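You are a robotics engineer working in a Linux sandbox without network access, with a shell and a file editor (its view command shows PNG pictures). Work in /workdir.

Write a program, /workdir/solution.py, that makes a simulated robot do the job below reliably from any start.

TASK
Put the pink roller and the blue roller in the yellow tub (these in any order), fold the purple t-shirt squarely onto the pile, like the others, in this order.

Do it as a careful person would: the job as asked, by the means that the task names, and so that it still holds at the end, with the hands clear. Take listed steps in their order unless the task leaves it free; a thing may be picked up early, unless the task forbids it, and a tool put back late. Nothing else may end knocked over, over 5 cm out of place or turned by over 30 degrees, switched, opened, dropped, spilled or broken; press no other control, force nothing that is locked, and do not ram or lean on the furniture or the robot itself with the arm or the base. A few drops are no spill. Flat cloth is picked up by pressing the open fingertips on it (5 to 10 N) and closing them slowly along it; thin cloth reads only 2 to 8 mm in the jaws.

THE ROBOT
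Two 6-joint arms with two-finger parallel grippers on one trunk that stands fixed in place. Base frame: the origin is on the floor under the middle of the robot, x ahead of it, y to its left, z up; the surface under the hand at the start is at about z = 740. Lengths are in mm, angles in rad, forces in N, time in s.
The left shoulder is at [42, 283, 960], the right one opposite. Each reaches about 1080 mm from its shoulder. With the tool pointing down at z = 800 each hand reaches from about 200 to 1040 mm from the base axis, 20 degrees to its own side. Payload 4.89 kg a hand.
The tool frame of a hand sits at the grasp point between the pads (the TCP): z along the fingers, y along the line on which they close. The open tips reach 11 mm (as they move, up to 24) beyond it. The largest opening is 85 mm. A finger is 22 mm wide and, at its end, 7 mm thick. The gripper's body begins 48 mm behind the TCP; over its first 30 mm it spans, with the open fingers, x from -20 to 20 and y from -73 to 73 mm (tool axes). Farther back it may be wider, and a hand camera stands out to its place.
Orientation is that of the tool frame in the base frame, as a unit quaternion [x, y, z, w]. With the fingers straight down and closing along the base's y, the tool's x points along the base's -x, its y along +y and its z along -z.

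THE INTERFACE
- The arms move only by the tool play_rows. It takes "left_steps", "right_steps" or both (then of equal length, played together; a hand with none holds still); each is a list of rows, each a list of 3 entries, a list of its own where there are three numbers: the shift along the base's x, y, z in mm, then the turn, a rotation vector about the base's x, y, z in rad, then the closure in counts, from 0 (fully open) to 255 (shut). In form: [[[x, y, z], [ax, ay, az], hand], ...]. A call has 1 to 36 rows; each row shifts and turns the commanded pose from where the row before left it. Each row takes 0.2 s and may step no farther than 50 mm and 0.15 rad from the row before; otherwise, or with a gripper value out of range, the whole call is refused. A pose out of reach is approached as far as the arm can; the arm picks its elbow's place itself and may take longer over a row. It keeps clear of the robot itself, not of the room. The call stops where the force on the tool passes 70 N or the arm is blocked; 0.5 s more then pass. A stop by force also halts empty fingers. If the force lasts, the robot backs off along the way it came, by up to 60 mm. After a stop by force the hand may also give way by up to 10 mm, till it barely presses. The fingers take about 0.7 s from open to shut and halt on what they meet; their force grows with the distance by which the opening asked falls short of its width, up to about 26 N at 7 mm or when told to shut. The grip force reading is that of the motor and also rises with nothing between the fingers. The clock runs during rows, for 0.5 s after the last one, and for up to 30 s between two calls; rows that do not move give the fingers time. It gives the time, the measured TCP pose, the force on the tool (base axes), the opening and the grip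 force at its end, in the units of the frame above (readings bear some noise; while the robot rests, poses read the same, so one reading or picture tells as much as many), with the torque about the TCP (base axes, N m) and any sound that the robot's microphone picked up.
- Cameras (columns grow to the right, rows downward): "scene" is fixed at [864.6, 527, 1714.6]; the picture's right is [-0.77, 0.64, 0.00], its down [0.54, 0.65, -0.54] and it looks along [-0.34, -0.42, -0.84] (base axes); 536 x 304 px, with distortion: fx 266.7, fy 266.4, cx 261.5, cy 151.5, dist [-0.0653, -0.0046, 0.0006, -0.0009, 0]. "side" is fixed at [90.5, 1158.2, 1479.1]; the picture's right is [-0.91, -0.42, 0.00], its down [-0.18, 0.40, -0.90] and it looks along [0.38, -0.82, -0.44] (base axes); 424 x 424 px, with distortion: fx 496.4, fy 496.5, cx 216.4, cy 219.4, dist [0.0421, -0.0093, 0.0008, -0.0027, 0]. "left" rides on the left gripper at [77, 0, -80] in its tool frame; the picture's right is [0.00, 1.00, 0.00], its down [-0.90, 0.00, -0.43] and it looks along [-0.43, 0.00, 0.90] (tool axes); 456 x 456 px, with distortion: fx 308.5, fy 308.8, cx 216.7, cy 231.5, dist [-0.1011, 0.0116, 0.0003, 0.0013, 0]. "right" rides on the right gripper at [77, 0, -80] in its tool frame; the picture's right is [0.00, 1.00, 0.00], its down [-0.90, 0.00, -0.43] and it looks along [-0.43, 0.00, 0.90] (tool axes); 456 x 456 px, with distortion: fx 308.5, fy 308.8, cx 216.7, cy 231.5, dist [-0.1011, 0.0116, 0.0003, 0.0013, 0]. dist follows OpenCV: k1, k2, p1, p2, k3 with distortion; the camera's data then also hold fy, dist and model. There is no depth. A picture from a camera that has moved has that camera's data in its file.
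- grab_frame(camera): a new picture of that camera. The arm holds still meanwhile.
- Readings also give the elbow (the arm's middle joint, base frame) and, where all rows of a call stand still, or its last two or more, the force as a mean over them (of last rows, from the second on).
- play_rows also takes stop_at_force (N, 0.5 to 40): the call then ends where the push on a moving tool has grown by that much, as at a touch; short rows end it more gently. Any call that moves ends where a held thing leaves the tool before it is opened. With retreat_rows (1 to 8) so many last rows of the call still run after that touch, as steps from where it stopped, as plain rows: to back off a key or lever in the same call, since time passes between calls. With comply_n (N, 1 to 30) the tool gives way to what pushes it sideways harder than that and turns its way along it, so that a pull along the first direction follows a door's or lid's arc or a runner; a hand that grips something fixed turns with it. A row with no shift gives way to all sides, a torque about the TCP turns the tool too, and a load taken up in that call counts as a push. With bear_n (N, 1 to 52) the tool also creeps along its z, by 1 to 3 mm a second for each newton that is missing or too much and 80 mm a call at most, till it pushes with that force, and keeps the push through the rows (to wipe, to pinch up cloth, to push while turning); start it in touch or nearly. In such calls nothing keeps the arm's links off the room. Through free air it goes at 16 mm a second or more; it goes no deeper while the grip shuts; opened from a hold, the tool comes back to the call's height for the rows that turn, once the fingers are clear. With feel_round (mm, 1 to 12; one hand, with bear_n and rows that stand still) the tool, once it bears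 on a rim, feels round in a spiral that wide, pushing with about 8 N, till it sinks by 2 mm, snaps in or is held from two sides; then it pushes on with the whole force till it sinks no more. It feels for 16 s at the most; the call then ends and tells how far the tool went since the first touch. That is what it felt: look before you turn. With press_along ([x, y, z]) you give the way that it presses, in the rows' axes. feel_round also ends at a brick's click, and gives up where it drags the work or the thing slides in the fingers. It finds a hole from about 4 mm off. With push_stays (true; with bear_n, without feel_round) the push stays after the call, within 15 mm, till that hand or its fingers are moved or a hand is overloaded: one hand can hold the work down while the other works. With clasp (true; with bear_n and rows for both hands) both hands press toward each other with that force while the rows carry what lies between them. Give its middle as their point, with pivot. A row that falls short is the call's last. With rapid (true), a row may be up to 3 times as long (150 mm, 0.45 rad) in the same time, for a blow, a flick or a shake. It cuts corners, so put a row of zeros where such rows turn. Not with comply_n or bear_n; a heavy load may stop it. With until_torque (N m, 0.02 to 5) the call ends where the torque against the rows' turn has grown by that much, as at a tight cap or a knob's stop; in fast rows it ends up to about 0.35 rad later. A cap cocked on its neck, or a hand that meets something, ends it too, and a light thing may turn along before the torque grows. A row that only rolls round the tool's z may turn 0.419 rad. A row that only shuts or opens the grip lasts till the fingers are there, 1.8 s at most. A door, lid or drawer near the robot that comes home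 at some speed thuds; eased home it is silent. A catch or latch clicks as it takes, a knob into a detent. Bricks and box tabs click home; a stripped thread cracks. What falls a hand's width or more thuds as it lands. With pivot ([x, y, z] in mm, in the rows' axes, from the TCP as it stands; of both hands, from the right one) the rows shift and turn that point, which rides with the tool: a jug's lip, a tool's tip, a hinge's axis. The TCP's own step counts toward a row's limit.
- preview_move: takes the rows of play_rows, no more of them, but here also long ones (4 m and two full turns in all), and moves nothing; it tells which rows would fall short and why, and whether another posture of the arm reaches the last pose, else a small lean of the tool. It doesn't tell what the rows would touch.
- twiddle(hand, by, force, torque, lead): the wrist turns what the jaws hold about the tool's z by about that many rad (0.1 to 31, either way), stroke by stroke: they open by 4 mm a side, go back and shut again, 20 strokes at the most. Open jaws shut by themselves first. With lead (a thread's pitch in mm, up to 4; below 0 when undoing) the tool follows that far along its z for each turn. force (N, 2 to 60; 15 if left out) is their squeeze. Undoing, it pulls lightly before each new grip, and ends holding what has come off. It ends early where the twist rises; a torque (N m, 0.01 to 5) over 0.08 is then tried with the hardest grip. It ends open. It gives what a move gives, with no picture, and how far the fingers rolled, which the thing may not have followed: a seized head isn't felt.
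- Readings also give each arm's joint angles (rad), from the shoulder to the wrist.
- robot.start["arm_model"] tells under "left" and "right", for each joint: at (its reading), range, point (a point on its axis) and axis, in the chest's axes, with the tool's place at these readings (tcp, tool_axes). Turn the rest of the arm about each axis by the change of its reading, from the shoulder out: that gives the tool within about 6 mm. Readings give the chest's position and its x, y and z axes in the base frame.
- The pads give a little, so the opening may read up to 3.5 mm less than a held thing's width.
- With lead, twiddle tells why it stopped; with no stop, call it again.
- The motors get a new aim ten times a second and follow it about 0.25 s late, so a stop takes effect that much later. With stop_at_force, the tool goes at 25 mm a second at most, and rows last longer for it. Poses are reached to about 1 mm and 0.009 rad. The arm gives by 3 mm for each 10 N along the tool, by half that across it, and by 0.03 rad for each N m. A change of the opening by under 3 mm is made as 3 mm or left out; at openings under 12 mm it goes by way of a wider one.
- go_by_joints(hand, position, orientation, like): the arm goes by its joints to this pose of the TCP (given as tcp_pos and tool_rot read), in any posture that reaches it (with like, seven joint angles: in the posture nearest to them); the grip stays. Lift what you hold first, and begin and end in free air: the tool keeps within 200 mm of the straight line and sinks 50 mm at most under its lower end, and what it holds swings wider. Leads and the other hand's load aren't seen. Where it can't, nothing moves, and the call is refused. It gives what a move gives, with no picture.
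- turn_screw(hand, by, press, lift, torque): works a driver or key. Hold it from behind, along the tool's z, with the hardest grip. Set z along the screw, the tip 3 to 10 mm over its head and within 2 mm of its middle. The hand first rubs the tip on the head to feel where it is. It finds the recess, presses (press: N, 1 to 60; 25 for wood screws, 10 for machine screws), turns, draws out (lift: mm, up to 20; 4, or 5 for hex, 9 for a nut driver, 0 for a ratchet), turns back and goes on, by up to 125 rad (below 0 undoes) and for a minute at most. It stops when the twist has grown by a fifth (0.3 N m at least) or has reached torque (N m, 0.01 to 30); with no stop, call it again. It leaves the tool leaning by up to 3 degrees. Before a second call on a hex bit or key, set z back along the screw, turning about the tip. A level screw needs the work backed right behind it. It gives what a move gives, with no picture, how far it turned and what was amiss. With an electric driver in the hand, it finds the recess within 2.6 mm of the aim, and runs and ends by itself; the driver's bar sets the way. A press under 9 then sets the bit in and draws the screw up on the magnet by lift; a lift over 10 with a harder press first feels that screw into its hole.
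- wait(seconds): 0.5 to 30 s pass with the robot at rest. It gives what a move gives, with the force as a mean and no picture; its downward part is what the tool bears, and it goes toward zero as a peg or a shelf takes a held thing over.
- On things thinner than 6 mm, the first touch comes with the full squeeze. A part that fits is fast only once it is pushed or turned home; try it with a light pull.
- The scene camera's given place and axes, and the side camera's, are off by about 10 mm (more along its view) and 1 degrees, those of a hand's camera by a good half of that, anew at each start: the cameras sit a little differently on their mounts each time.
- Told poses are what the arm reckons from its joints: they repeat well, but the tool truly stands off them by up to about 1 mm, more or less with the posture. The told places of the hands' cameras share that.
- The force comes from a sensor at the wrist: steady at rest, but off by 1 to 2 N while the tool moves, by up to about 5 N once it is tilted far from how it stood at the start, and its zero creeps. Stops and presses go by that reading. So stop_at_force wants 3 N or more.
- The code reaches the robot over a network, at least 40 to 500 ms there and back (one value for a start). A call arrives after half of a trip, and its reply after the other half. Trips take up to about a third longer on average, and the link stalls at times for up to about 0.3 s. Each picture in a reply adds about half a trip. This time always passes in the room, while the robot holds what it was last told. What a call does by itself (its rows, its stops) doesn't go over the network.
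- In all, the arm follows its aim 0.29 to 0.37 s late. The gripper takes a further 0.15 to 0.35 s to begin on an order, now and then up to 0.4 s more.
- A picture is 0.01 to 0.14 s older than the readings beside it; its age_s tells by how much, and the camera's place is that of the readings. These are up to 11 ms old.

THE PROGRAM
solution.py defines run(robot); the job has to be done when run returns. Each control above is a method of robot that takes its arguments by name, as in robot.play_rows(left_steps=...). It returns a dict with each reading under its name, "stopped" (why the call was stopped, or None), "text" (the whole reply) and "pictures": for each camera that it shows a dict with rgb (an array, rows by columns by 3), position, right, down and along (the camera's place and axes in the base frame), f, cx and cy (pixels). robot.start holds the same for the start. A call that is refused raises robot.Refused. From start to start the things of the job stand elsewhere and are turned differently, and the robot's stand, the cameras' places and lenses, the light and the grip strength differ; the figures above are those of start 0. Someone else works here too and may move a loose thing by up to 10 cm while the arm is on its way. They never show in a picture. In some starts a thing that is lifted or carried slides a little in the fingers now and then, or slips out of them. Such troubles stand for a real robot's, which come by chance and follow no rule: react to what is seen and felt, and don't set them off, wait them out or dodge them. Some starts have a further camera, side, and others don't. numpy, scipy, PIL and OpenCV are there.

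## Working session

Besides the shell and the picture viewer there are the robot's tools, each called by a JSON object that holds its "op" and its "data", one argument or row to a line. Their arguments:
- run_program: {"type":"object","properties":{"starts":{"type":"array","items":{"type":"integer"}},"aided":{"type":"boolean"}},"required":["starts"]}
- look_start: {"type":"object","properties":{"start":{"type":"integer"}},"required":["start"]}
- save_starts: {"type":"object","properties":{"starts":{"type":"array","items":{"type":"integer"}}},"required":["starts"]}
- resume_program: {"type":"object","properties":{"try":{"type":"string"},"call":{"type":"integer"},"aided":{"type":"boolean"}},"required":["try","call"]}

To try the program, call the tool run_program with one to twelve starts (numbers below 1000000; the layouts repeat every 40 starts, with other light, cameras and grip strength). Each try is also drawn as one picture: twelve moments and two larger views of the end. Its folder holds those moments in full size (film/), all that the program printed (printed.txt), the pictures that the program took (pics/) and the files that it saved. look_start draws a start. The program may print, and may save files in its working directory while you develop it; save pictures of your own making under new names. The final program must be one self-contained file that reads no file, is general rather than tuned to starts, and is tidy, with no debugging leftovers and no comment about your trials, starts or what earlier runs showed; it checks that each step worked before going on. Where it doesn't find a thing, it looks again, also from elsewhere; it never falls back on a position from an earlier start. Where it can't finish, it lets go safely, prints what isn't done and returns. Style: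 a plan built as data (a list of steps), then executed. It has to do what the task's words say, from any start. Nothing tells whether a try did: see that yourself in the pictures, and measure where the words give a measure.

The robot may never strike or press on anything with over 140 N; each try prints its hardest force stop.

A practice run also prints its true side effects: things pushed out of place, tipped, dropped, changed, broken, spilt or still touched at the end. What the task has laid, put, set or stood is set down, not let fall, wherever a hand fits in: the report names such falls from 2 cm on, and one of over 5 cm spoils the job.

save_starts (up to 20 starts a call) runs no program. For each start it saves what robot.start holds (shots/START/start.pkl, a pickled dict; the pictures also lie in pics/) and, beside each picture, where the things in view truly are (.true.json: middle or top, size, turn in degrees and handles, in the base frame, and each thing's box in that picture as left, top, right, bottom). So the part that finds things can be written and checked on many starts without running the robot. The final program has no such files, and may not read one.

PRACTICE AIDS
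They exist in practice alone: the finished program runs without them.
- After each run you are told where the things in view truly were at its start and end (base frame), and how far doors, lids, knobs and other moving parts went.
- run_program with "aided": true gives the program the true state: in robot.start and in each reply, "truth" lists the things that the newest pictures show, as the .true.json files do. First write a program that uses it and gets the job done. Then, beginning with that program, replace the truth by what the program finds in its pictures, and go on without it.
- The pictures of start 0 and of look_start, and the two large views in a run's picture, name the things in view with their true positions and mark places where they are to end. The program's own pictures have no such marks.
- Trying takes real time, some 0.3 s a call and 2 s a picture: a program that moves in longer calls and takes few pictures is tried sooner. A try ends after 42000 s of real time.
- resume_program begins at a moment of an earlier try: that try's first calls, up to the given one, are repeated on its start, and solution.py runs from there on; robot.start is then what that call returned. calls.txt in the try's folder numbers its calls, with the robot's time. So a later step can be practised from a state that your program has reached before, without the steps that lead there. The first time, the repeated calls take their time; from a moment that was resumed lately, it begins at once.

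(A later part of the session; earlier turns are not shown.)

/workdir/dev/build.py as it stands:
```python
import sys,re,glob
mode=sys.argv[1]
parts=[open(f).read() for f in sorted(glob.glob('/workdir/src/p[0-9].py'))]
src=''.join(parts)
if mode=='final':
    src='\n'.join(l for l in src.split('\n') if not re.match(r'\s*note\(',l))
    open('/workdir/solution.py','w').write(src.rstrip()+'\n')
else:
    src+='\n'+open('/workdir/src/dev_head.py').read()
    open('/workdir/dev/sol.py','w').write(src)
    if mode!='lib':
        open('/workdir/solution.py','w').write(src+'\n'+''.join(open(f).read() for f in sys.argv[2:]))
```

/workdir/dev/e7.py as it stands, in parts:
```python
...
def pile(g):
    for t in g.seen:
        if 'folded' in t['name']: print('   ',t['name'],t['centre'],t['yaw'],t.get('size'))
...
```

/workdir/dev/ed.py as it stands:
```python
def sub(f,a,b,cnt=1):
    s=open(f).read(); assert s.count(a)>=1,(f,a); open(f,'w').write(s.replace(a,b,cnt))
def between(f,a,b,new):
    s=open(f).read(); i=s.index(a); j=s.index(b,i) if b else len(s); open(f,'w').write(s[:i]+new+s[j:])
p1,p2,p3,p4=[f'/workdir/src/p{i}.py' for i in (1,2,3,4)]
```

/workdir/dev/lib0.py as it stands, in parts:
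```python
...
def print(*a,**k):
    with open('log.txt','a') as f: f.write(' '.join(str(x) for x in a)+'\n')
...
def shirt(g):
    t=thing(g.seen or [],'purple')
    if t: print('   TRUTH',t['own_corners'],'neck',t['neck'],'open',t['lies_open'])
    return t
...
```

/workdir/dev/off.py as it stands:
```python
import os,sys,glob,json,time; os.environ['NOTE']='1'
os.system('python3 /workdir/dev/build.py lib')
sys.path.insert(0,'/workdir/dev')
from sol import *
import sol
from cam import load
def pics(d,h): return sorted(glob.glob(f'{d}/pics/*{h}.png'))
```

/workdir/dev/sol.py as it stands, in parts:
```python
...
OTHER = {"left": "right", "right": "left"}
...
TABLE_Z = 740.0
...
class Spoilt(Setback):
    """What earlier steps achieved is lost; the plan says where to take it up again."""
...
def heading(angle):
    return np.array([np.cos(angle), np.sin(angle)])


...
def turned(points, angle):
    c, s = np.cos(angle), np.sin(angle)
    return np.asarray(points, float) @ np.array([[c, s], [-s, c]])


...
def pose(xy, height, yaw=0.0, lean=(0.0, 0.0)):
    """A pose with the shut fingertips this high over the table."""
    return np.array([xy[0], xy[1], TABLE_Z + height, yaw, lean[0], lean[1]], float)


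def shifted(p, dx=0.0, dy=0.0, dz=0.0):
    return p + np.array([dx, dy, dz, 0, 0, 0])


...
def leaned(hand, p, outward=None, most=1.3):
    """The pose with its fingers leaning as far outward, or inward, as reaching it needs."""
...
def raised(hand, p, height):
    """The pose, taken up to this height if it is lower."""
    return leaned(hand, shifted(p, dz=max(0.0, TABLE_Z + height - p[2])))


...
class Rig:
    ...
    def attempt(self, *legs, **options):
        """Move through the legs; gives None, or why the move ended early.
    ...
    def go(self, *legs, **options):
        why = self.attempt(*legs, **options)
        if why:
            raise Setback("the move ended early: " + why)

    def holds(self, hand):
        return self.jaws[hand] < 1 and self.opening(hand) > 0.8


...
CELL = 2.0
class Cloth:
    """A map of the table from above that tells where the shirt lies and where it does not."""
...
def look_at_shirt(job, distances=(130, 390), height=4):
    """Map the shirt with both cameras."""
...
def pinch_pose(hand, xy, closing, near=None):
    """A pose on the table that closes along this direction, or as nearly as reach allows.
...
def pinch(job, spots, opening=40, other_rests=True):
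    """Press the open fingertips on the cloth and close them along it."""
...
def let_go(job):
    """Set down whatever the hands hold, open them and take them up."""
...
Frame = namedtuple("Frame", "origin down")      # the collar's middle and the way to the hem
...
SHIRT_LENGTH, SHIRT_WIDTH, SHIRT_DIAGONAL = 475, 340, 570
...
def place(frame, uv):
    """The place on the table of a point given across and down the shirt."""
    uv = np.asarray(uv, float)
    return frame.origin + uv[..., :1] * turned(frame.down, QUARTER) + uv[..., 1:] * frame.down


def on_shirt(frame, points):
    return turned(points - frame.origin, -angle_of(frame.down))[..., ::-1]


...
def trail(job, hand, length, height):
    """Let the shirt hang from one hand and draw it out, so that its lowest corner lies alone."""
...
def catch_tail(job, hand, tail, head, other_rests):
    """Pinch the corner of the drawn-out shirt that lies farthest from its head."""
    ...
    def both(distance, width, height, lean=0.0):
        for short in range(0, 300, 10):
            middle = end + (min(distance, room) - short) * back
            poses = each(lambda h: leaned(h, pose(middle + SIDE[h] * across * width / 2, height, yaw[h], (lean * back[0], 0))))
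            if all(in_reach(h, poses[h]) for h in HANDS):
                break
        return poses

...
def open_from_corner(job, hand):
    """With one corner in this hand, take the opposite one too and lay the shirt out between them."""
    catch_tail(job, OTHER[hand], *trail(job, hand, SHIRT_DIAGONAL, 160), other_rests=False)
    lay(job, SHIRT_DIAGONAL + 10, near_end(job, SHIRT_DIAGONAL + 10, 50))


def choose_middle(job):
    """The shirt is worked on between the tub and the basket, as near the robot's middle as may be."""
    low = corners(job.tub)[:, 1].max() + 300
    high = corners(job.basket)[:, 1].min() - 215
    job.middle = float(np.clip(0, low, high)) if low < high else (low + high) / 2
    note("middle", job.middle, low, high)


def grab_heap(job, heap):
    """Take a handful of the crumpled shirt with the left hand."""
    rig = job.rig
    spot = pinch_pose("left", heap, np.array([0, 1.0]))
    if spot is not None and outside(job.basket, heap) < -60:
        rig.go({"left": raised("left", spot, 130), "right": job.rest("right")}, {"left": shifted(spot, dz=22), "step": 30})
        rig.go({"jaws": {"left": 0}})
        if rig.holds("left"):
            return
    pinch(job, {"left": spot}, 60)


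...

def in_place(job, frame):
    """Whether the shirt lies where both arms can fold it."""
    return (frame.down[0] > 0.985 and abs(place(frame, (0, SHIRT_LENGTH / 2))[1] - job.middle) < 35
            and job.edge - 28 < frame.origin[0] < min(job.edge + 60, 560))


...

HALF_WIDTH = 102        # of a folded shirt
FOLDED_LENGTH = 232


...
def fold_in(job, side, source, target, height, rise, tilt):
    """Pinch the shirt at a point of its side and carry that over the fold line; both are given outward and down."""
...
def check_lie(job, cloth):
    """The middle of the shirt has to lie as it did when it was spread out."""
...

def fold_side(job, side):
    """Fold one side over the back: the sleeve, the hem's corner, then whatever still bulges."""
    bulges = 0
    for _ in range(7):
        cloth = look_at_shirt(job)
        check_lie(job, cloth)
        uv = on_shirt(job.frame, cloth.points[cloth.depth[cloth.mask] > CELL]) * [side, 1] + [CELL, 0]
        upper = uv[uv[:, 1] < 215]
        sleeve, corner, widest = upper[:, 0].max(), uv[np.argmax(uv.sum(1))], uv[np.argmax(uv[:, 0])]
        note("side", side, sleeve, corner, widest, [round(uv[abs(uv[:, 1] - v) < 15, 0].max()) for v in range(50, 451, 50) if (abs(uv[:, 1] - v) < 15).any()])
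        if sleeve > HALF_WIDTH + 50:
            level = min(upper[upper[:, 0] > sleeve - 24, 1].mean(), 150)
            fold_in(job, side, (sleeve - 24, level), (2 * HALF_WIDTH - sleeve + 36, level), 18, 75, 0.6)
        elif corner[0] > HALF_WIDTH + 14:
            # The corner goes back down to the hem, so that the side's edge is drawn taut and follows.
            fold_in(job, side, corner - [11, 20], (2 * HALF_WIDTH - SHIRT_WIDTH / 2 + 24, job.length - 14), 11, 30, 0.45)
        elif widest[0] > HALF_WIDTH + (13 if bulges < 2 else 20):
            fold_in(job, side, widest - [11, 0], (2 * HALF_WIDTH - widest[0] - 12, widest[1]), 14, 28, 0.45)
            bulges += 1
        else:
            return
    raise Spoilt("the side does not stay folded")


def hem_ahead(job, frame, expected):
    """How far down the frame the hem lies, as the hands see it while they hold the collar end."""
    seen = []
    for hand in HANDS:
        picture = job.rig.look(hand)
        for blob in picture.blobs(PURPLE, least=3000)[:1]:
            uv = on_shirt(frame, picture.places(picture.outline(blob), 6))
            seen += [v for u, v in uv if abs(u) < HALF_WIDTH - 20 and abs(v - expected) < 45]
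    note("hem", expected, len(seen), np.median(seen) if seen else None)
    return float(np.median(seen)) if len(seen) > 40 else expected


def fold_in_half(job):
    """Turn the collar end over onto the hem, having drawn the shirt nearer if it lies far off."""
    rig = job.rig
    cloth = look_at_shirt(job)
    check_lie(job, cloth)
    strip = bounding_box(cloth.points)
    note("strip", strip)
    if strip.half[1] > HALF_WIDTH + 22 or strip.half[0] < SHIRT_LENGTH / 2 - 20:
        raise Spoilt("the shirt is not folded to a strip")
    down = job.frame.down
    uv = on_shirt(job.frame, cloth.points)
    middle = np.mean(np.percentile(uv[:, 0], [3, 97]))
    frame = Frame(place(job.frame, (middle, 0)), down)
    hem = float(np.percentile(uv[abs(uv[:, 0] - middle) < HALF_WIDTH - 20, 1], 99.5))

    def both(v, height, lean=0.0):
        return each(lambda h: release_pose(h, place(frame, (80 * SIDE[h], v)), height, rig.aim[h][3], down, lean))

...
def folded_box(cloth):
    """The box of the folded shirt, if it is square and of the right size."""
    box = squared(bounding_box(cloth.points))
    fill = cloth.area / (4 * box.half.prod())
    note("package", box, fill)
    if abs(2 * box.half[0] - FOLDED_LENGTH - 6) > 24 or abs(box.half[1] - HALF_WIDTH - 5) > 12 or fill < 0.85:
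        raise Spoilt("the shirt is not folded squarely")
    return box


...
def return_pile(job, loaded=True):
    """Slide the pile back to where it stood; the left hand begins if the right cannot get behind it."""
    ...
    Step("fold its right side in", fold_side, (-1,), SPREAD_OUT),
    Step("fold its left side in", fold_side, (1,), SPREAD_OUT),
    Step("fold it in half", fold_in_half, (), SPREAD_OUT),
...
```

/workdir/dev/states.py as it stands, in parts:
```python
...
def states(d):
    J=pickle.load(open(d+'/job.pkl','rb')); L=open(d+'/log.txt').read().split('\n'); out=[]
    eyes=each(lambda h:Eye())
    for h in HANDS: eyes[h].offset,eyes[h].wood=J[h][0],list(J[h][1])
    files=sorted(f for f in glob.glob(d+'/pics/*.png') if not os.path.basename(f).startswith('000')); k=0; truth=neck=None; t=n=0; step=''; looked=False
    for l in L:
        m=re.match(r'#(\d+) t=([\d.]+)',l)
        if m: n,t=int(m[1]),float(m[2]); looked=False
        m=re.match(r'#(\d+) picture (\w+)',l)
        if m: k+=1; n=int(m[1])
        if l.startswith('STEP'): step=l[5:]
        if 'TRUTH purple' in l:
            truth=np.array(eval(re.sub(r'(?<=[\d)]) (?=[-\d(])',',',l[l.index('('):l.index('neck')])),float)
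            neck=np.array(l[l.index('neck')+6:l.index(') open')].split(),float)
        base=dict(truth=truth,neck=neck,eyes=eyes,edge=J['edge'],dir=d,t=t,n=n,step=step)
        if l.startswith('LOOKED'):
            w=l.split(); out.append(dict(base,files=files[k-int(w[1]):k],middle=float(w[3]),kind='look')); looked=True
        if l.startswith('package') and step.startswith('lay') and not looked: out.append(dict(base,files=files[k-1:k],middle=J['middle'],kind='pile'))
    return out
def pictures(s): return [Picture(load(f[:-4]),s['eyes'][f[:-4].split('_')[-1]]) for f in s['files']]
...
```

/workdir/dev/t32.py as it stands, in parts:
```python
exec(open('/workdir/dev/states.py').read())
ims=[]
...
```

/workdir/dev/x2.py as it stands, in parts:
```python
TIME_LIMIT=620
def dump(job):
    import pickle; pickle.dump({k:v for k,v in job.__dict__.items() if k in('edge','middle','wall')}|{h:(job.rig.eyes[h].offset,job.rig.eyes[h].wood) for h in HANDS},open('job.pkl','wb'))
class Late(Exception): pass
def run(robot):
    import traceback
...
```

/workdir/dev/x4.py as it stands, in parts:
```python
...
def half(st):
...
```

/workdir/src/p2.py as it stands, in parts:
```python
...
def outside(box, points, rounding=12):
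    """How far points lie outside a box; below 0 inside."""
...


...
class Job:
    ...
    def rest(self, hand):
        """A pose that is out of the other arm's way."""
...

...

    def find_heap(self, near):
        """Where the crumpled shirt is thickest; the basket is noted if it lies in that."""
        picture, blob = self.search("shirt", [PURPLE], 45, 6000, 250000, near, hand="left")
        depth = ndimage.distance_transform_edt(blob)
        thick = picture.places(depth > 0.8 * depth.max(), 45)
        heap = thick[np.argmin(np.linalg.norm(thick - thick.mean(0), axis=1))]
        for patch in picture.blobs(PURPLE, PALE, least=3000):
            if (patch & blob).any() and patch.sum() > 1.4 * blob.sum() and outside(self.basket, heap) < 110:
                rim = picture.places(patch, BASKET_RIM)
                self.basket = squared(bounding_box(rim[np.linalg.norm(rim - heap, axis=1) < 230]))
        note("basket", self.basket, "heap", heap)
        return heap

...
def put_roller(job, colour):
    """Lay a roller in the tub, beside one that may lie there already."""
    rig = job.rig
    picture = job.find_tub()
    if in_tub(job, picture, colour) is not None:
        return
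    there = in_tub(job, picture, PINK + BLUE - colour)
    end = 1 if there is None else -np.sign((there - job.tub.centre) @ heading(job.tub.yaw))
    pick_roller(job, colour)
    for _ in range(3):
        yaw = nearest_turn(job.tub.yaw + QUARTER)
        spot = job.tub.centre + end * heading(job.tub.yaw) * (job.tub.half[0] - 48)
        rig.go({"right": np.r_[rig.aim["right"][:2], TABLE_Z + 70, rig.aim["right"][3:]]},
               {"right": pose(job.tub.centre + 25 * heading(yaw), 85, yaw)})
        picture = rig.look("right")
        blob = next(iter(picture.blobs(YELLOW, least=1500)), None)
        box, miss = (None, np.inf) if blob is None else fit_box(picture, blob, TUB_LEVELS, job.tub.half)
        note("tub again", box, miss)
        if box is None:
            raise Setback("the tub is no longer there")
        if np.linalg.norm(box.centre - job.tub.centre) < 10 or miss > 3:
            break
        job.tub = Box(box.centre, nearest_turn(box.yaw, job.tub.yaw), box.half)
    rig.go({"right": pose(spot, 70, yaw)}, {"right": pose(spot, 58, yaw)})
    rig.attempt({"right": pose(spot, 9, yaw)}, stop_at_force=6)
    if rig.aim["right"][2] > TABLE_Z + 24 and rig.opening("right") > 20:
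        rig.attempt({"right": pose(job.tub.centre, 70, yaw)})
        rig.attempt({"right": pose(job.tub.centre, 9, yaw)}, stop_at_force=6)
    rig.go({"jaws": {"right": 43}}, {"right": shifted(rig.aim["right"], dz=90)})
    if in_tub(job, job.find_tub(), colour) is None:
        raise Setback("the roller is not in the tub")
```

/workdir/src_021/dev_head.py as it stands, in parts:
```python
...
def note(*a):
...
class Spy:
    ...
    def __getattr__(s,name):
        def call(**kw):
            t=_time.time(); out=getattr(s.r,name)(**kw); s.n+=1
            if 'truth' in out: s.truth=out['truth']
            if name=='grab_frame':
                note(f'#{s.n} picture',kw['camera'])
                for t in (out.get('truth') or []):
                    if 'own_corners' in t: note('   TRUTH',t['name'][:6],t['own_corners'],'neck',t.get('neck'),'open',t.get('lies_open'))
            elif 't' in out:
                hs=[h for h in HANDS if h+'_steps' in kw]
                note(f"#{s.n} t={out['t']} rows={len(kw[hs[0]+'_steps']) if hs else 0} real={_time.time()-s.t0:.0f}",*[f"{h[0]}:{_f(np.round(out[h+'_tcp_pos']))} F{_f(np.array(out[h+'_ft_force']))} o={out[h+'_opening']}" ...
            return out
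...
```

View /workdir/v/a.png

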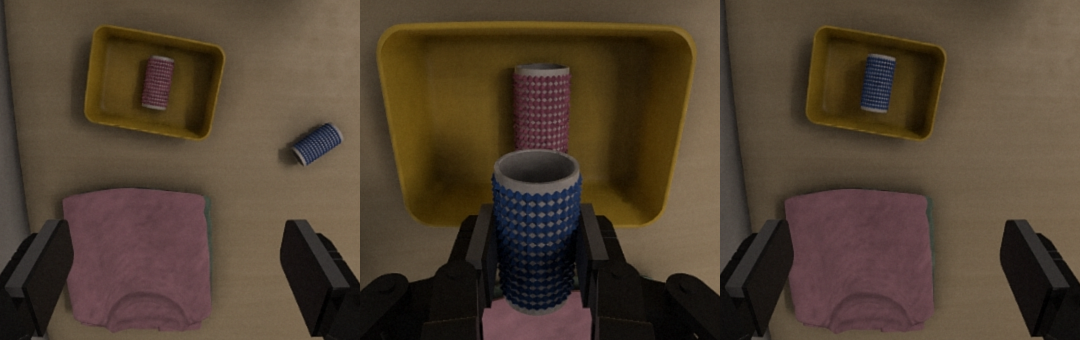

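```bash
cd /workdir && cat > /tmp/e1.py <<'EOF'
exec(open('dev/ed.py').read())
# rollers
sub(p2,'''    end = 1 if there is None else -np.sign((there - job.tub.centre) @ heading(job.tub.yaw))
''','''    taken = -30 if there is None else (there - job.tub.centre) @ heading(job.tub.yaw)
''')
sub(p2,'''        spot = job.tub.centre + end * heading(job.tub.yaw) * (job.tub.half[0] - 48)
''','')
between(p2,'    rig.go({"right": pose(spot, 70, yaw)}, {"right": pose(spot, 58, yaw)})','    rig.go({"jaws": {"right": 43}}','''    # The nearer to the tub's wall the roller has to go, the less deep the fingers fit in.
    for crowding in (np.clip(20 - abs(taken), 0, 13), 13):
        spot = job.tub.centre - np.copysign(job.tub.half[0] - 48 + crowding, taken) * heading(job.tub.yaw)
        rig.go({"right": pose(spot, 70, yaw)}, {"right": pose(spot, 58, yaw)})
        rig.attempt({"right": pose(spot, 9 + crowding, yaw)}, stop_at_force=6)
        if rig.aim["right"][2] < TABLE_Z + 25:
            break
''')
sub(p2,'def find_heap(self, near):','def find_heap(self, near, hand="left"):')
sub(p2,'250000, near, hand="left")','250000, near, hand=hand)')
# folding
sub(p4,'HALF_WIDTH = 102        #','HALF_WIDTH = 95         #')
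between(p4,'def fold_side(job, side):','def hem_ahead(','''def side_line(frame, cloth, side):
    """The slope and offset of the straight line along one side of the shirt."""
    uv = on_shirt(frame, cloth.points) * [side, 1]
    levels = np.arange(60, SHIRT_LENGTH - 30, 20)
    return side * np.polyfit(levels, [uv[abs(uv[:, 1] - v) < 10, 0].max(initial=0) for v in levels], 1)


def frame_along(frame, slope, offset):
    return Frame(place(frame, (offset, 0)), turned(frame.down, np.arctan(slope)))


def fold_side(job, side):
    """Fold one side over the back, by the sleeve and then by the hem's corner.

    The second side is folded parallel to the first, at the width of a folded shirt from it.
    """
    for _ in range(5):
        cloth = look_at_shirt(job)
        check_lie(job, cloth)
        slope, offset = side_line(job.frame, cloth, -side)
        if abs(offset + slope * SHIRT_LENGTH / 2) < HALF_WIDTH + 30:
            job.frame = frame_along(job.frame, slope, offset + side * HALF_WIDTH)
        uv = on_shirt(job.frame, cloth.points[cloth.depth[cloth.mask] > CELL]) * [side, 1] + [CELL, 0]
        upper = uv[uv[:, 1] < 215]
        sleeve, corner = upper[:, 0].max(), uv[np.argmax(uv.sum(1))]
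        note("side", side, sleeve, corner, (slope, offset), [round(uv[abs(uv[:, 1] - v) < 15, 0].max()) for v in range(50, 451, 50) if (abs(uv[:, 1] - v) < 15).any()])
        if sleeve > HALF_WIDTH + 50:
            level = min(upper[upper[:, 0] > sleeve - 24, 1].mean(), 150)
            target = (max(2 * HALF_WIDTH - sleeve + 36, -45), min(level, 132))
            fold_in(job, side, (sleeve - 24, level), target, 18, 75, 0.6)
        elif corner[0] > HALF_WIDTH + 17:
            # The corner goes back down to the hem, so that the side's edge is drawn taut and follows.
            fold_in(job, side, corner - [11, 20], (2 * HALF_WIDTH - SHIRT_WIDTH / 2 + 26, job.length - 14), 11, 32, 0.45)
        else:
            return
    raise Spoilt("the side does not stay folded")


''')
between(p4,'    if strip.half[1] > HALF_WIDTH + 22','    def both(v, height','''    if strip.half[1] > HALF_WIDTH + 18 or strip.half[0] < SHIRT_LENGTH / 2 - 20:
        raise Spoilt("the shirt is not folded to a strip")
    frame = frame_along(job.frame, *(side_line(job.frame, cloth, 1) + side_line(job.frame, cloth, -1)) / 2)
    down = frame.down
    uv = on_shirt(frame, cloth.points)
    hem = float(np.percentile(uv[abs(uv[:, 0]) < HALF_WIDTH - 20, 1], 99.5))

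''')
sub(p4,'abs(box.half[1] - HALF_WIDTH - 5) > 12','abs(2 * box.half[1] - FOLDED_WIDTH) > 30')
sub(p4,'FOLDED_LENGTH = 232\n','FOLDED_LENGTH, FOLDED_WIDTH = 232, 213\n')
# recovery
between(p3,'def grab_heap(job, heap):','def in_place(','''def grab_heap(job, hand, near):
    """Take a handful of the crumpled shirt."""
    rig = job.rig
    heap = job.find_heap(near, hand)
    spot = pinch_pose(hand, heap, np.array([0, 1.0]))
    if spot is not None and outside(job.basket, heap) < -60:
        rig.go({hand: raised(hand, spot, 130), OTHER[hand]: job.rest(OTHER[hand])}, {hand: shifted(spot, dz=22), "step": 30})
        rig.go({"jaws": {hand: 0}})
        if rig.holds(hand):
            return
    pinch(job, {hand: spot}, 60)


def clear_pile(job):
    """Drop the shirt aside and slide the pile home, to make room for folding anew."""
    rig = job.rig
    grab_heap(job, "right", job.pile.centre + [-60, 60])
    aside = np.array([max(job.edge + 120, 420), job.middle + 130])
    rig.go({"right": leaned("right", shifted(rig.aim["right"], dz=330))}, {"right": leaned("right", pose(aside, 330))},
           {"right": leaned("right", pose(aside, 70))})
    let_go(job)
    return_pile(job, loaded=False)


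def take_out(job):
    """Bring the crumpled shirt to the free part of the table and open it out a first time."""
    if job.pile_home and np.linalg.norm(job.pile.centre - job.pile_home.centre) > 45:
        clear_pile(job)
    grab_heap(job, "left", job.basket.centre if job.frame is None else (job.edge + 220, job.middle + 60))
    choose_middle(job)
    tail, head = trail(job, "left", 370, 70)
    job.rig.go({"jaws": {"left": 60}})
    catch_tail(job, "left", tail, head, other_rests=True)
    open_from_corner(job, "left")


''')
sub('src/dev_head.py',"""t.get('lies_open'))""","""t.get('lies_open'),'size',np.linalg.norm(np.diff(np.array(t['corners'])[:3,:2],axis=0),axis=1),'corners',t['corners'],'top',t['top_z'])
                    if 'folded pink' in t['name']: note('   TRUTH pile',t['centre'],t['yaw'])""")
EOF
python3 /tmp/e1.py; sed -n '/^def put_roller/,$p' src/p2.py; cat dev/mock.py | head -40
```

```text
def put_roller(job, colour):
    """Lay a roller in the tub, beside one that may lie there already."""
    rig = job.rig
    picture = job.find_tub()
    if in_tub(job, picture, colour) is not None:
        return
    there = in_tub(job, picture, PINK + BLUE - colour)
    taken = -30 if there is None else (there - job.tub.centre) @ heading(job.tub.yaw)
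    pick_roller(job, colour)
    for _ in range(3):
        yaw = nearest_turn(job.tub.yaw + QUARTER)
        rig.go({"right": np.r_[rig.aim["right"][:2], TABLE_Z + 70, rig.aim["right"][3:]]},
               {"right": pose(job.tub.centre + 25 * heading(yaw), 85, yaw)})
        picture = rig.look("right")
        blob = next(iter(picture.blobs(YELLOW, least=1500)), None)
        box, miss = (None, np.inf) if blob is None else fit_box(picture, blob, TUB_LEVELS, job.tub.half)
        note("tub again", box, miss)
        if box is None:
            raise Setback("the tub is no longer there")
        if np.linalg.norm(box.centre - job.tub.centre) < 10 or miss > 3:
            break
        job.tub = Box(box.centre, nearest_turn(box.yaw, job.tub.yaw), box.half)
    # The nearer to the tub's wall the roller has to go, the less deep the fingers fit in.
    for crowding in (np.clip(20 - abs(taken), 0, 13), 13):
        spot = job.tub.centre - np.copysign(job.tub.half[0] - 48 + crowding, taken) * heading(job.tub.yaw)
        rig.go({"right": pose(spot, 70, yaw)}, {"right": pose(spot, 58, yaw)})
        rig.attempt({"right": pose(spot, 9 + crowding, yaw)}, stop_at_force=6)
        if rig.aim["right"][2] < TABLE_Z + 25:
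            break
    rig.go({"jaws": {"right": 43}}, {"right": shifted(rig.aim["right"], dz=90)})
    if in_tub(job, job.find_tub(), colour) is None:
        raise Setback("the roller is not in the tub")


# kinematic stand-in for the robot, to catch slips of the pen; shows stored pictures
import sys,os; os.environ['NOTE']='1'; sys.path[:0]=['/workdir','/workdir/dev']
import solution as S, numpy as np, pickle, glob
from cam import load,rays
import cv2
from scipy.spatial.transform import Rotation as R
class Mock:
    class Refused(Exception): pass
    def __init__(s,d):
        s.start=pickle.load(open('/workdir/shots/3/start.pkl','rb')); s.st={k:v for k,v in s.start.items() if k!='pictures'}
        s.P={h:[load(f[:-4]) for f in sorted(glob.glob(f'{d}/pics/*{h}.png'))] for h in S.HANDS}
    def play_rows(s,left_steps=None,right_steps=None,**kw):
        for h,rows in (('left',left_steps),('right',right_steps)):
            for d,a,g in rows or []:
                assert len(rows)<=36 and np.linalg.norm(d)<=50 and np.linalg.norm(a)<=.15,(d,a)
                s.st[h+'_tcp_pos']=np.array(s.st[h+'_tcp_pos'])+d; s.st[h+'_tool_rot']=(R.from_rotvec(a)*R.from_quat(s.st[h+'_tool_rot'])).as_quat()
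                s.st[h+'_opening']=85*(1-g/255) if g<255 else (33 if 766<s.st[h+'_tcp_pos'][2]<769 else 3)
                s.st[h+'_ft_force']=[0,0,max(0,(766-s.st[h+'_tcp_pos'][2])/.3)]
            if rows: s.st['t']+=len(rows)*.2/(2 if left_steps and right_steps else 1)
        return dict(s.st,text='')
    def grab_frame(s,camera):
        from cam import proj
        c=dict(s.P[camera][0]); Rt=R.from_quat(s.st[camera+'_tool_rot'])
        c.update(position=s.st[camera+'_tcp_pos']+Rt.apply([77,0,-80]),right=Rt.apply([0,1,0]),down=Rt.apply([-.9025,0,-.4307]),along=Rt.apply([-.4307,0,.9025]))
        px=np.stack(np.meshgrid(np.arange(456),np.arange(456)),-1).reshape(-1,2); r=rays(c,px); W=c['position']+r*((750-c['position'][2])/np.minimum(r[:,2:],-.05))
        im=np.zeros((456,456,3),'u1')
        for p in [s.P[h][k] for k in (1,4,2) for h in S.HANDS]:
            q=proj(p,W).reshape(456,456,2).astype('f4'); ok=(q[...,0]>0)&(q[...,0]<455)&(q[...,1]>0)&(q[...,1]<285)
            im[ok]=cv2.remap(p['rgb'],q[...,0],q[...,1],1)[ok]
        c['rgb']=im
        return dict(s.st,pictures={camera:c})
S.run(Mock(sys.argv[1]))
```

```bash
cd /workdir && sed -i 's/TIME_LIMIT=620/TIME_LIMIT=600/' dev/x2.py && python3 dev/build.py dev dev/x2.py && timeout 200 python3 dev/mock.py runs/024_start123 2>&1 | grep -i "crash\|error\|STEP\|SETBACK" | head -12
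cat > /tmp/t.py <<'EOF'
import sys; sys.argv=['x']
exec(open('/workdir/dev/states.py').read())
import re
for st in (120,122,129,145,130):
    d=f'runs/024_start{st}'; S=[s for s in states(d) if s['step']=='fold its left side in']
    J=[l for l in open(d+'/log.txt') if l.startswith('JOB') and "'frame': [" in l][0]
    fr=eval(J[J.index('{'):])['frame']; f=Frame(np.array(fr[0]),np.array(fr[1]))
    for s in (S[0],S[-1]):
        c=Cloth(pictures(s),(s['edge']-60,s['middle']-640),(s['edge']+700,s['middle']+560))
        l=side_line(f,c,-1); g=frame_along(f,l[0],l[1]+95); print(st,l.round(3),side_line(g,c,-1).round(3),side_line(g,c,1).round(3))
EOF
python3 dev/build.py lib >/dev/null; python3 /tmp/t.py; python3 dev/build.py dev dev/x2.py
```

```text
STEP look the table over
STEP put the pink roller in the tub
SETBACK put the pink roller in the tub the roller is not in the tub
STEP put the pink roller in the tub
SETBACK put the pink roller in the tub the roller is not in the tub
STEP put the pink roller in the tub
SETBACK put the pink roller in the tub the roller is not in the tub
STEP put the pink roller in the tub
SETBACK put the pink roller in the tub the roller is not in the tub
CRASH Traceback (most recent call last):
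KeyError: 'side'
120 [   0.1 -122.4] [  0.  -96.2] [ -0.2 235.6]
120 [   0.1 -122.4] [  0.  -96.1] [ -0.1 125.3]
122 [   0.  -109.4] [  0.  -95.3] [ -0.1 210.3]
122 [   0.1 -114.6] [  0.  -96.7] [ -0.1 126.2]
129 [   0.  -109.5] [  0.  -95.1] [ -0.1 223.7]
129 [   0.  -108.7] [  0.  -95.7] [  0.  109.7]
145 [   0.1 -119.6] [  0.  -96.1] [ -0.2 242.8]
145 [   0.1 -121. ] [  0.  -97.3] [ -0.1 130.3]
130 [   0.  -102.1] [  0. -95.] [ -0.1 217.5]
130 [   0.  -103.8] [  0.  -95.2] [ -0.  112.4]
```

{"op": "run_program", "data": {
  "starts": [160,162,169,178,185,151,152,153,154,155,156,159],
  "aided": true
}}

```text
start 160: the program ran to its end; ended at 449 s after 249 calls; force stops 0; side effects: none; picture: runs/025_start160/film.png
truly, at the start (base frame, mm): pink roller middle [541.0, -128.0, 756.0], turned 36.0 degrees; roller tub top [494.0, -425.0, 744.0], turned -94.0 degrees; blue roller middle [603.0, -268.0, 756.0], turned -167.0 degrees; purple pyjama t-shirt middle [746.0, 463.0, 770.0], its own corners (two of the hem, then the upper outer ends) [[837.0, 398.0, 746.0], [680.0, 378.0, 746.0], [723.0, 406.0, 759.0], [823.0, 492.0, 745.0]], the middle of its top edge [671.0, 484.0, 745.0], 22% lying open; yellow tub middle [494.0, -425.0, 765.0], turned -94.0 degrees; folded pink t-shirt middle [778.0, -481.0, 771.0], turned -89.0 degrees; folded green t-shirt middle [786.0, -476.0, 750.0], turned -91.0 degrees; white laundry basket middle [746.0, 444.0, 770.0], turned -2.0 degrees
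truly, at the end (base frame, mm): pink roller middle [493.0, -404.0, 760.0], turned -92.0 degrees; roller tub top [494.0, -425.0, 744.0], turned -94.0 degrees; blue roller middle [492.0, -458.0, 761.0], turned -94.0 degrees; purple pyjama t-shirt middle [781.0, -495.0, 796.0], its own corners (two of the hem, then the upper outer ends) [[895.0, -446.0, 789.0], [905.0, -546.0, 776.0], [727.0, -537.0, 813.0], [788.0, -469.0, 786.0]], the middle of its top edge [891.0, -514.0, 788.0], 26% lying open; yellow tub middle [494.0, -425.0, 765.0], turned -94.0 degrees; white globe bulb middle [638.0, 664.0, 777.0], turned 90.0 degrees; white laundry basket middle [746.0, 444.0, 770.0], turned -2.0 degrees; folded pink t-shirt middle [777.0, -481.0, 771.0], turned -91.0 degrees; folded green t-shirt middle [781.0, -485.0, 750.0], turned -91.0 degrees; white globe bulb middle [718.0, 664.0, 777.0], turned 90.0 degrees; white globe bulb middle [638.0, 730.0, 777.0], turned 90.0 degrees

start 162: the program ran to its end; ended at 364 s after 222 calls; force stops 0; side effects: none; picture: runs/025_start162/film.png
truly, at the start (base frame, mm): pink roller middle [628.0, -197.0, 756.0], turned 160.0 degrees; roller tub top [536.0, -416.0, 744.0], turned -91.0 degrees; blue roller middle [567.0, -205.0, 756.0], turned 21.0 degrees; purple pyjama t-shirt middle [767.0, 433.0, 770.0], its own corners (two of the hem, then the upper outer ends) [[863.0, 374.0, 746.0], [707.0, 344.0, 746.0], [748.0, 374.0, 759.0], [842.0, 466.0, 745.0]], the middle of its top edge [691.0, 449.0, 745.0], 22% lying open; yellow tub middle [536.0, -416.0, 765.0], turned -91.0 degrees; white laundry basket middle [768.0, 414.0, 770.0], turned 2.0 degrees
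truly, at the end (base frame, mm): pink roller middle [531.0, -387.0, 761.0], turned 89.0 degrees; roller tub top [536.0, -416.0, 744.0], turned -91.0 degrees; blue roller middle [529.0, -444.0, 761.0], turned -91.0 degrees; purple pyjama t-shirt middle [779.0, -483.0, 794.0], its own corners (two of the hem, then the upper outer ends) [[891.0, -462.0, 795.0], [885.0, -551.0, 793.0], [824.0, -471.0, 786.0], [769.0, -445.0, 791.0]], the middle of its top edge [890.0, -484.0, 798.0], 28% lying open; yellow tub middle [536.0, -416.0, 765.0], turned -91.0 degrees; white globe bulb middle [638.0, 664.0, 777.0], turned 90.0 degrees; folded pink t-shirt middle [777.0, -478.0, 771.0], turned -90.0 degrees; white laundry basket middle [768.0, 414.0, 770.0], turned 2.0 degrees; folded green t-shirt middle [782.0, -483.0, 750.0], turned -91.0 degrees; white globe bulb middle [718.0, 664.0, 777.0], turned 90.0 degrees; white globe bulb middle [638.0, 730.0, 777.0], turned 90.0 degrees

start 169: the program ran to its end; ended at 600 s after 318 calls; force stops 0; side effects: none; picture: runs/025_start169/film.png
truly, at the start (base frame, mm): pink roller middle [604.0, -128.0, 756.0], turned 29.0 degrees; roller tub top [523.0, -425.0, 744.0], turned -82.0 degrees; blue roller middle [594.0, -214.0, 756.0], turned -171.0 degrees; purple pyjama t-shirt middle [806.0, 440.0, 770.0], its own corners (two of the hem, then the upper outer ends) [[902.0, 382.0, 746.0], [747.0, 350.0, 746.0], [787.0, 381.0, 759.0], [881.0, 475.0, 745.0]], the middle of its top edge [730.0, 455.0, 745.0], 22% lying open; white laundry basket middle [807.0, 421.0, 770.0], turned 2.0 degrees; yellow tub middle [523.0, -425.0, 765.0], turned -82.0 degrees; white globe bulb middle [638.0, 664.0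, 777.0], turned 90.0 degrees; folded pink t-shirt middle [778.0, -481.0, 771.0], turned -89.0 degrees; white globe bulb middle [718.0, 664.0, 777.0], turned 90.0 degrees; folded green t-shirt middle [786.0, -476.0, 750.0], turned -91.0 degrees
truly, at the end (base frame, mm): pink roller middle [523.0, -454.0, 761.0], turned -83.0 degrees; roller tub top [523.0, -425.0, 744.0], turned -82.0 degrees; blue roller middle [514.0, -397.0, 761.0], turned 97.0 degrees; purple pyjama t-shirt middle [646.0, 52.0, 746.0], its own corners (two of the hem, then the upper outer ends) [[885.0, 184.0, 742.0], [890.0, -10.0, 762.0], [560.0, 43.0, 751.0], [534.0, 205.0, 741.0]], the middle of its top edge [446.0, 17.0, 742.0], 70% lying open
spread the t-shirt out: the move ended early: out of reach
spread the t-shirt out: the move ended early: out of reach

start 178: the program ran to its end; ended at 457 s after 264 calls; force stops 0; side effects: none; picture: runs/025_start178/film.png
truly, at the start (base frame, mm): pink roller middle [353.0, -226.0, 756.0], turned -164.0 degrees; roller tub top [329.0, -555.0, 744.0], turned -100.0 degrees; blue roller middle [403.0, -343.0, 756.0], turned -145.0 degrees; purple pyjama t-shirt middle [598.0, 341.0, 770.0], its own corners (two of the hem, then the upper outer ends) [[686.0, 271.0, 746.0], [528.0, 260.0, 746.0], [572.0, 285.0, 759.0], [677.0, 365.0, 745.0]], the middle of its top edge [524.0, 366.0, 745.0], 22% lying open; white laundry basket middle [597.0, 322.0, 770.0], turned -5.0 degrees; folded pink t-shirt middle [578.0, -581.0, 771.0], turned -89.0 degrees; folded green t-shirt middle [587.0, -576.0, 750.0], turned -91.0 degrees; yellow tub middle [329.0, -555.0, 765.0], turned -100.0 degrees
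truly, at the end (base frame, mm): pink roller middle [328.0, -529.0, 760.0], turned -99.0 degrees; roller tub top [329.0, -555.0, 744.0], turned -100.0 degrees; blue roller middle [321.0, -577.0, 761.0], turned 80.0 degrees; purple pyjama t-shirt middle [574.0, -571.0, 797.0], its own corners (two of the hem, then the upper outer ends) [[699.0, -532.0, 785.0], [685.0, -655.0, 789.0], [571.0, -571.0, 787.0], [540.0, -493.0, 791.0]], the middle of its top edge [681.0, -570.0, 790.0], 27% lying open; white globe bulb middle [438.0, 564.0, 777.0], turned 90.0 degrees; white globe bulb middle [518.0, 564.0, 777.0], turned 90.0 degrees; yellow tub middle [329.0, -555.0, 765.0], turned -100.0 degrees; folded pink t-shirt middle [579.0, -577.0, 771.0], turned -91.0 degrees; white globe bulb middle [438.0, 630.0, 777.0], turned 90.0 degrees; white laundry basket middle [597.0, 323.0, 770.0], turned -5.0 degrees; white globe bulb middle [598.0, 564.0, 777.0], turned 90.0 degrees; white globe bulb middle [518.0, 630.0, 777.0], turned 90.0 degrees; folded green t-shirt middle [585.0, -582.0, 750.0], turned -91.0 degrees; grey bulb tray middle [518.0, 597.0, 751.0], turned -90.0 degrees

start 185: the program ran to its end; ended at 368 s after 227 calls; force stops 0; side effects: none; picture: runs/025_start185/film.png
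truly, at the start (base frame, mm): pink roller middle [676.0, -145.0, 756.0], turned 9.0 degrees; roller tub top [623.0, -406.0, 744.0], turned -90.0 degrees; blue roller middle [595.0, -77.0, 756.0], turned 160.0 degrees; purple pyjama t-shirt middle [830.0, 509.0, 770.0], its own corners (two of the hem, then the upper outer ends) [[927.0, 454.0, 746.0], [773.0, 419.0, 746.0], [813.0, 450.0, 759.0], [904.0, 546.0, 745.0]], the middle of its top edge [753.0, 523.0, 745.0], 21% lying open; yellow tub middle [623.0, -406.0, 765.0], turned -90.0 degrees; white laundry basket middle [832.0, 491.0, 770.0], turned 4.0 degrees
truly, at the end (base frame, mm): pink roller middle [619.0, -377.0, 761.0], turned 90.0 degrees; roller tub top [623.0, -406.0, 744.0], turned -90.0 degrees; blue roller middle [618.0, -437.0, 761.0], turned 91.0 degrees; purple pyjama t-shirt middle [831.0, -432.0, 795.0], its own corners (two of the hem, then the upper outer ends) [[948.0, -408.0, 789.0], [940.0, -485.0, 793.0], [830.0, -450.0, 794.0], [840.0, -411.0, 786.0]], the middle of its top edge [944.0, -421.0, 792.0], 27% lying open; yellow tub middle [623.0, -406.0, 765.0], turned -90.0 degrees; folded pink t-shirt middle [829.0, -428.0, 771.0], turned -90.0 degrees; white globe bulb middle [688.0, 714.0, 777.0], turned 90.0 degrees; folded green t-shirt middle [833.0, -433.0, 750.0], turned -91.0 degrees; white laundry basket middle [832.0, 491.0, 770.0], turned 4.0 degrees

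start 151: the program ran to its end; ended at 426 s after 251 calls; force stops 0; side effects: none; picture: runs/025_start151/film.png
truly, at the start (base frame, mm): pink roller middle [642.0, -224.0, 756.0], turned 8.0 degrees; roller tub top [601.0, -536.0, 744.0], turned -68.0 degrees; blue roller middle [728.0, -357.0, 756.0], turned 149.0 degrees; purple pyjama t-shirt middle [881.0, 332.0, 770.0], its own corners (two of the hem, then the upper outer ends) [[987.0, 297.0, 746.0], [843.0, 231.0, 746.0], [875.0, 270.0, 759.0], [945.0, 382.0, 745.0]], the middle of its top edge [802.0, 329.0, 745.0], 22% lying open; yellow tub middle [601.0, -536.0, 765.0], turned -68.0 degrees; folded pink t-shirt middle [878.0, -580.0, 771.0], turned -89.0 degrees
truly, at the end (base frame, mm): pink roller middle [610.0, -565.0, 761.0], turned -68.0 degrees; roller tub top [601.0, -536.0, 744.0], turned -68.0 degrees; blue roller middle [590.0, -515.0, 761.0], turned -68.0 degrees; purple pyjama t-shirt middle [873.0, -572.0, 797.0], its own corners (two of the hem, then the upper outer ends) [[1003.0, -528.0, 794.0], [991.0, -628.0, 794.0], [861.0, -561.0, 788.0], [873.0, -500.0, 797.0]], the middle of its top edge [964.0, -568.0, 812.0], 27% lying open; yellow tub middle [601.0, -536.0, 765.0], turned -68.0 degrees; white globe bulb middle [738.0, 564.0, 777.0], turned 90.0 degrees; white globe bulb middle [818.0, 564.0, 777.0], turned 90.0 degrees

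start 152: the program ran to its end; ended at 451 s after 250 calls; force stops 0; side effects: none; picture: runs/025_start152/film.png
truly, at the start (base frame, mm): pink roller middle [661.0, -125.0, 756.0], turned 176.0 degrees; roller tub top [616.0, -427.0, 744.0], turned -102.0 degrees; blue roller middle [663.0, -248.0, 756.0], turned 158.0 degrees; purple pyjama t-shirt middle [882.0, 413.0, 770.0], its own corners (two of the hem, then the upper outer ends) [[972.0, 348.0, 746.0], [815.0, 328.0, 746.0], [858.0, 356.0, 759.0], [958.0, 442.0, 745.0]], the middle of its top edge [806.0, 434.0, 745.0], 22% lying open; yellow tub middle [616.0, -427.0, 765.0], turned -102.0 degrees; folded pink t-shirt middle [878.0, -481.0, 771.0], turned -89.0 degrees; folded green t-shirt middle [886.0, -476.0, 750.0], turned -91.0 degrees
truly, at the end (base frame, mm): pink roller middle [613.0, -396.0, 761.0], turned 78.0 degrees; roller tub top [616.0, -427.0, 744.0], turned -102.0 degrees; blue roller middle [601.0, -450.0, 761.0], turned 79.0 degrees; purple pyjama t-shirt middle [877.0, -472.0, 795.0], its own corners (two of the hem, then the upper outer ends) [[983.0, -447.0, 790.0], [1000.0, -540.0, 790.0], [882.0, -455.0, 798.0], [851.0, -388.0, 795.0]], the middle of its top edge [986.0, -482.0, 789.0], 27% lying open; yellow tub middle [616.0, -427.0, 765.0], turned -102.0 degrees; white globe bulb middle [738.0, 664.0, 777.0], turned 90.0 degrees; folded pink t-shirt middle [878.0, -476.0, 771.0], turned -91.0 degrees

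start 153: the program ran to its end; ended at 353 s after 209 calls; force stops 0; side effects: none; picture: runs/025_start153/film.png
truly, at the start (base frame, mm): pink roller middle [659.0, -114.0, 756.0], turned -172.0 degrees; roller tub top [612.0, -409.0, 744.0], turned -80.0 degrees; blue roller middle [754.0, -190.0, 756.0], turned 165.0 degrees; purple pyjama t-shirt middle [895.0, 440.0, 770.0], its own corners (two of the hem, then the upper outer ends) [[983.0, 370.0, 746.0], [825.0, 359.0, 746.0], [869.0, 384.0, 759.0], [974.0, 464.0, 745.0]], the middle of its top edge [821.0, 465.0, 745.0], 22% lying open; yellow tub middle [612.0, -409.0, 765.0], turned -80.0 degrees
truly, at the end (base frame, mm): pink roller middle [614.0, -437.0, 761.0], turned 98.0 degrees; roller tub top [612.0, -409.0, 744.0], turned -80.0 degrees; blue roller middle [604.0, -383.0, 761.0], turned 100.0 degrees; purple pyjama t-shirt middle [879.0, -479.0, 795.0], its own corners (two of the hem, then the upper outer ends) [[988.0, -467.0, 791.0], [988.0, -515.0, 792.0], [895.0, -481.0, 787.0], [875.0, -393.0, 797.0]], the middle of its top edge [986.0, -488.0, 797.0], 25% lying open; yellow tub middle [612.0, -409.0, 765.0], turned -80.0 degrees; white globe bulb middle [738.0, 664.0, 777.0], turned 90.0 degrees; folded pink t-shirt middle [880.0, -478.0, 771.0], turned -91.0 degrees

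start 154: the program ran to its end; ended at 601 s after 289 calls; force stops 0; side effects: none; picture: runs/025_start154/film.png
truly, at the start (base frame, mm): pink roller middle [535.0, -377.0, 756.0], turned 11.0 degrees; roller tub top [407.0, -627.0, 744.0], turned -102.0 degrees; blue roller middle [466.0, -380.0, 756.0], turned -145.0 degrees; purple pyjama t-shirt middle [718.0, 260.0, 770.0], its own corners (two of the hem, then the upper outer ends) [[813.0, 200.0, 746.0], [657.0, 171.0, 746.0], [698.0, 201.0, 759.0], [793.0, 293.0, 745.0]], the middle of its top edge [641.0, 276.0, 745.0], 22% lying open; yellow tub middle [407.0, -627.0, 765.0], turned -102.0 degrees; folded pink t-shirt middle [678.0, -681.0, 771.0], turned -89.0 degrees; folded green t-shirt middle [687.0, -676.0, 750.0], turned -91.0 degrees
truly, at the end (base frame, mm): pink roller middle [416.0, -575.0, 761.0], turned 78.0 degrees; roller tub top [407.0, -627.0, 744.0], turned -102.0 degrees; blue roller middle [404.0, -656.0, 761.0], turned -102.0 degrees; purple pyjama t-shirt middle [524.0, -98.0, 746.0], its own corners (two of the hem, then the upper outer ends) [[770.0, 49.0, 742.0], [749.0, -243.0, 751.0], [451.0, -313.0, 746.0], [450.0, 98.0, 752.0]], the middle of its top edge [322.0, -93.0, 742.0], 87% lying open
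fold its left side in: the left hand has no cloth
fold its left side in: the left hand has no cloth
fold its left side in: the left hand has no cloth
fold its left side in: the left hand has no cloth

start 155: the program ran to its end; ended at 465 s after 242 calls; force stops 0; side effects: none; picture: runs/025_start155/film.png
truly, at the start (base frame, mm): pink roller middle [501.0, -130.0, 756.0], turned 169.0 degrees; roller tub top [391.0, -427.0, 744.0], turned -102.0 degrees; blue roller middle [483.0, -214.0, 756.0], turned -12.0 degrees; purple pyjama t-shirt middle [698.0, 433.0, 770.0], its own corners (two of the hem, then the upper outer ends) [[798.0, 385.0, 746.0], [647.0, 338.0, 746.0], [684.0, 373.0, 759.0], [769.0, 474.0, 745.0]], the middle of its top edge [620.0, 441.0, 745.0], 22% lying open; white laundry basket middle [701.0, 414.0, 770.0], turned 8.0 degrees; yellow tub middle [391.0, -427.0, 765.0], turned -102.0 degrees
truly, at the end (base frame, mm): pink roller middle [393.0, -404.0, 761.0], turned -100.0 degrees; roller tub top [391.0, -427.0, 744.0], turned -102.0 degrees; blue roller middle [385.0, -450.0, 761.0], turned 78.0 degrees; purple pyjama t-shirt middle [677.0, -473.0, 796.0], its own corners (two of the hem, then the upper outer ends) [[795.0, -419.0, 787.0], [781.0, -560.0, 787.0], [675.0, -437.0, 798.0], [686.0, -438.0, 787.0]], the middle of its top edge [783.0, -471.0, 787.0], 28% lying open; yellow tub middle [391.0, -427.0, 765.0], turned -102.0 degrees; folded pink t-shirt middle [678.0, -478.0, 771.0], turned -90.0 degrees; white globe bulb middle [538.0, 664.0, 777.0], turned 90.0 degrees; folded green t-shirt middle [684.0, -482.0, 750.0], turned -91.0 degrees; white laundry basket middle [701.0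, 414.0, 770.0], turned 8.0 degrees

start 156: the program ran to its end; ended at 606 s after 286 calls; force stops 0; side effects: none; picture: runs/025_start156/film.png
truly, at the start (base frame, mm): pink roller middle [427.0, -172.0, 756.0], turned 173.0 degrees; roller tub top [349.0, -368.0, 744.0], turned -110.0 degrees; blue roller middle [355.0, -212.0, 756.0], turned 39.0 degrees; purple pyjama t-shirt middle [603.0, 422.0, 770.0], its own corners (two of the hem, then the upper outer ends) [[706.0, 380.0, 746.0], [558.0, 324.0, 746.0], [593.0, 361.0, 759.0], [671.0, 468.0, 745.0]], the middle of its top edge [524.0, 424.0, 745.0], 22% lying open; white laundry basket middle [607.0, 403.0, 770.0], turned 12.0 degrees; folded pink t-shirt middle [578.0, -481.0, 771.0], turned -89.0 degrees; folded green t-shirt middle [586.0, -476.0, 750.0], turned -91.0 degrees; yellow tub middle [349.0, -368.0, 765.0], turned -110.0 degrees
truly, at the end (base frame, mm): pink roller middle [355.0, -342.0, 761.0], turned 70.0 degrees; roller tub top [349.0, -368.0, 744.0], turned -110.0 degrees; blue roller middle [342.0, -391.0, 761.0], turned 70.0 degrees; purple pyjama t-shirt middle [443.0, 30.0, 747.0], its own corners (two of the hem, then the upper outer ends) [[682.0, 172.0, 742.0], [696.0, -34.0, 754.0], [367.0, 24.0, 767.0], [331.0, 226.0, 741.0]], the middle of its top edge [241.0, -18.0, 742.0], 72% lying open; yellow tub middle [349.0, -368.0, 765.0], turned -110.0 degrees
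spread the t-shirt out: the move ended early: out of reach
spread the t-shirt out: the move ended early: out of reach
spread the t-shirt out: the move ended early: out of reach
spread the t-shirt out: the move ended early: out of reach

start 159: the program ran to its end; ended at 573 s after 323 calls; force stops 0; side effects: none; picture: runs/025_start159/film.png
truly, at the start (base frame, mm): pink roller middle [740.0, -180.0, 756.0], turned 6.0 degrees; roller tub top [692.0, -434.0, 744.0], turned -104.0 degrees; blue roller middle [712.0, -261.0, 756.0], turned 30.0 degrees; purple pyjama t-shirt middle [910.0, 365.0, 770.0], its own corners (two of the hem, then the upper outer ends) [[1020.0, 342.0, 746.0], [884.0, 261.0, 746.0], [912.0, 304.0, 759.0], [969.0, 422.0, 745.0]], the middle of its top edge [833.0, 354.0, 745.0], 22% lying open
truly, at the end (base frame, mm): pink roller middle [692.0, -403.0, 761.0], turned 76.0 degrees; roller tub top [692.0, -434.0, 744.0], turned -104.0 degrees; blue roller middle [683.0, -460.0, 761.0], turned -105.0 degrees; purple pyjama t-shirt middle [917.0, -523.0, 794.0], its own corners (two of the hem, then the upper outer ends) [[1058.0, -471.0, 788.0], [1045.0, -573.0, 796.0], [922.0, -629.0, 794.0], [890.0, -456.0, 790.0]], the middle of its top edge [1014.0, -510.0, 795.0], 29% lying open; yellow tub middle [692.0, -434.0, 765.0], turned -104.0 degrees; white globe bulb middle [788.0, 614.0, 777.0], turned 90.0 degrees
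```

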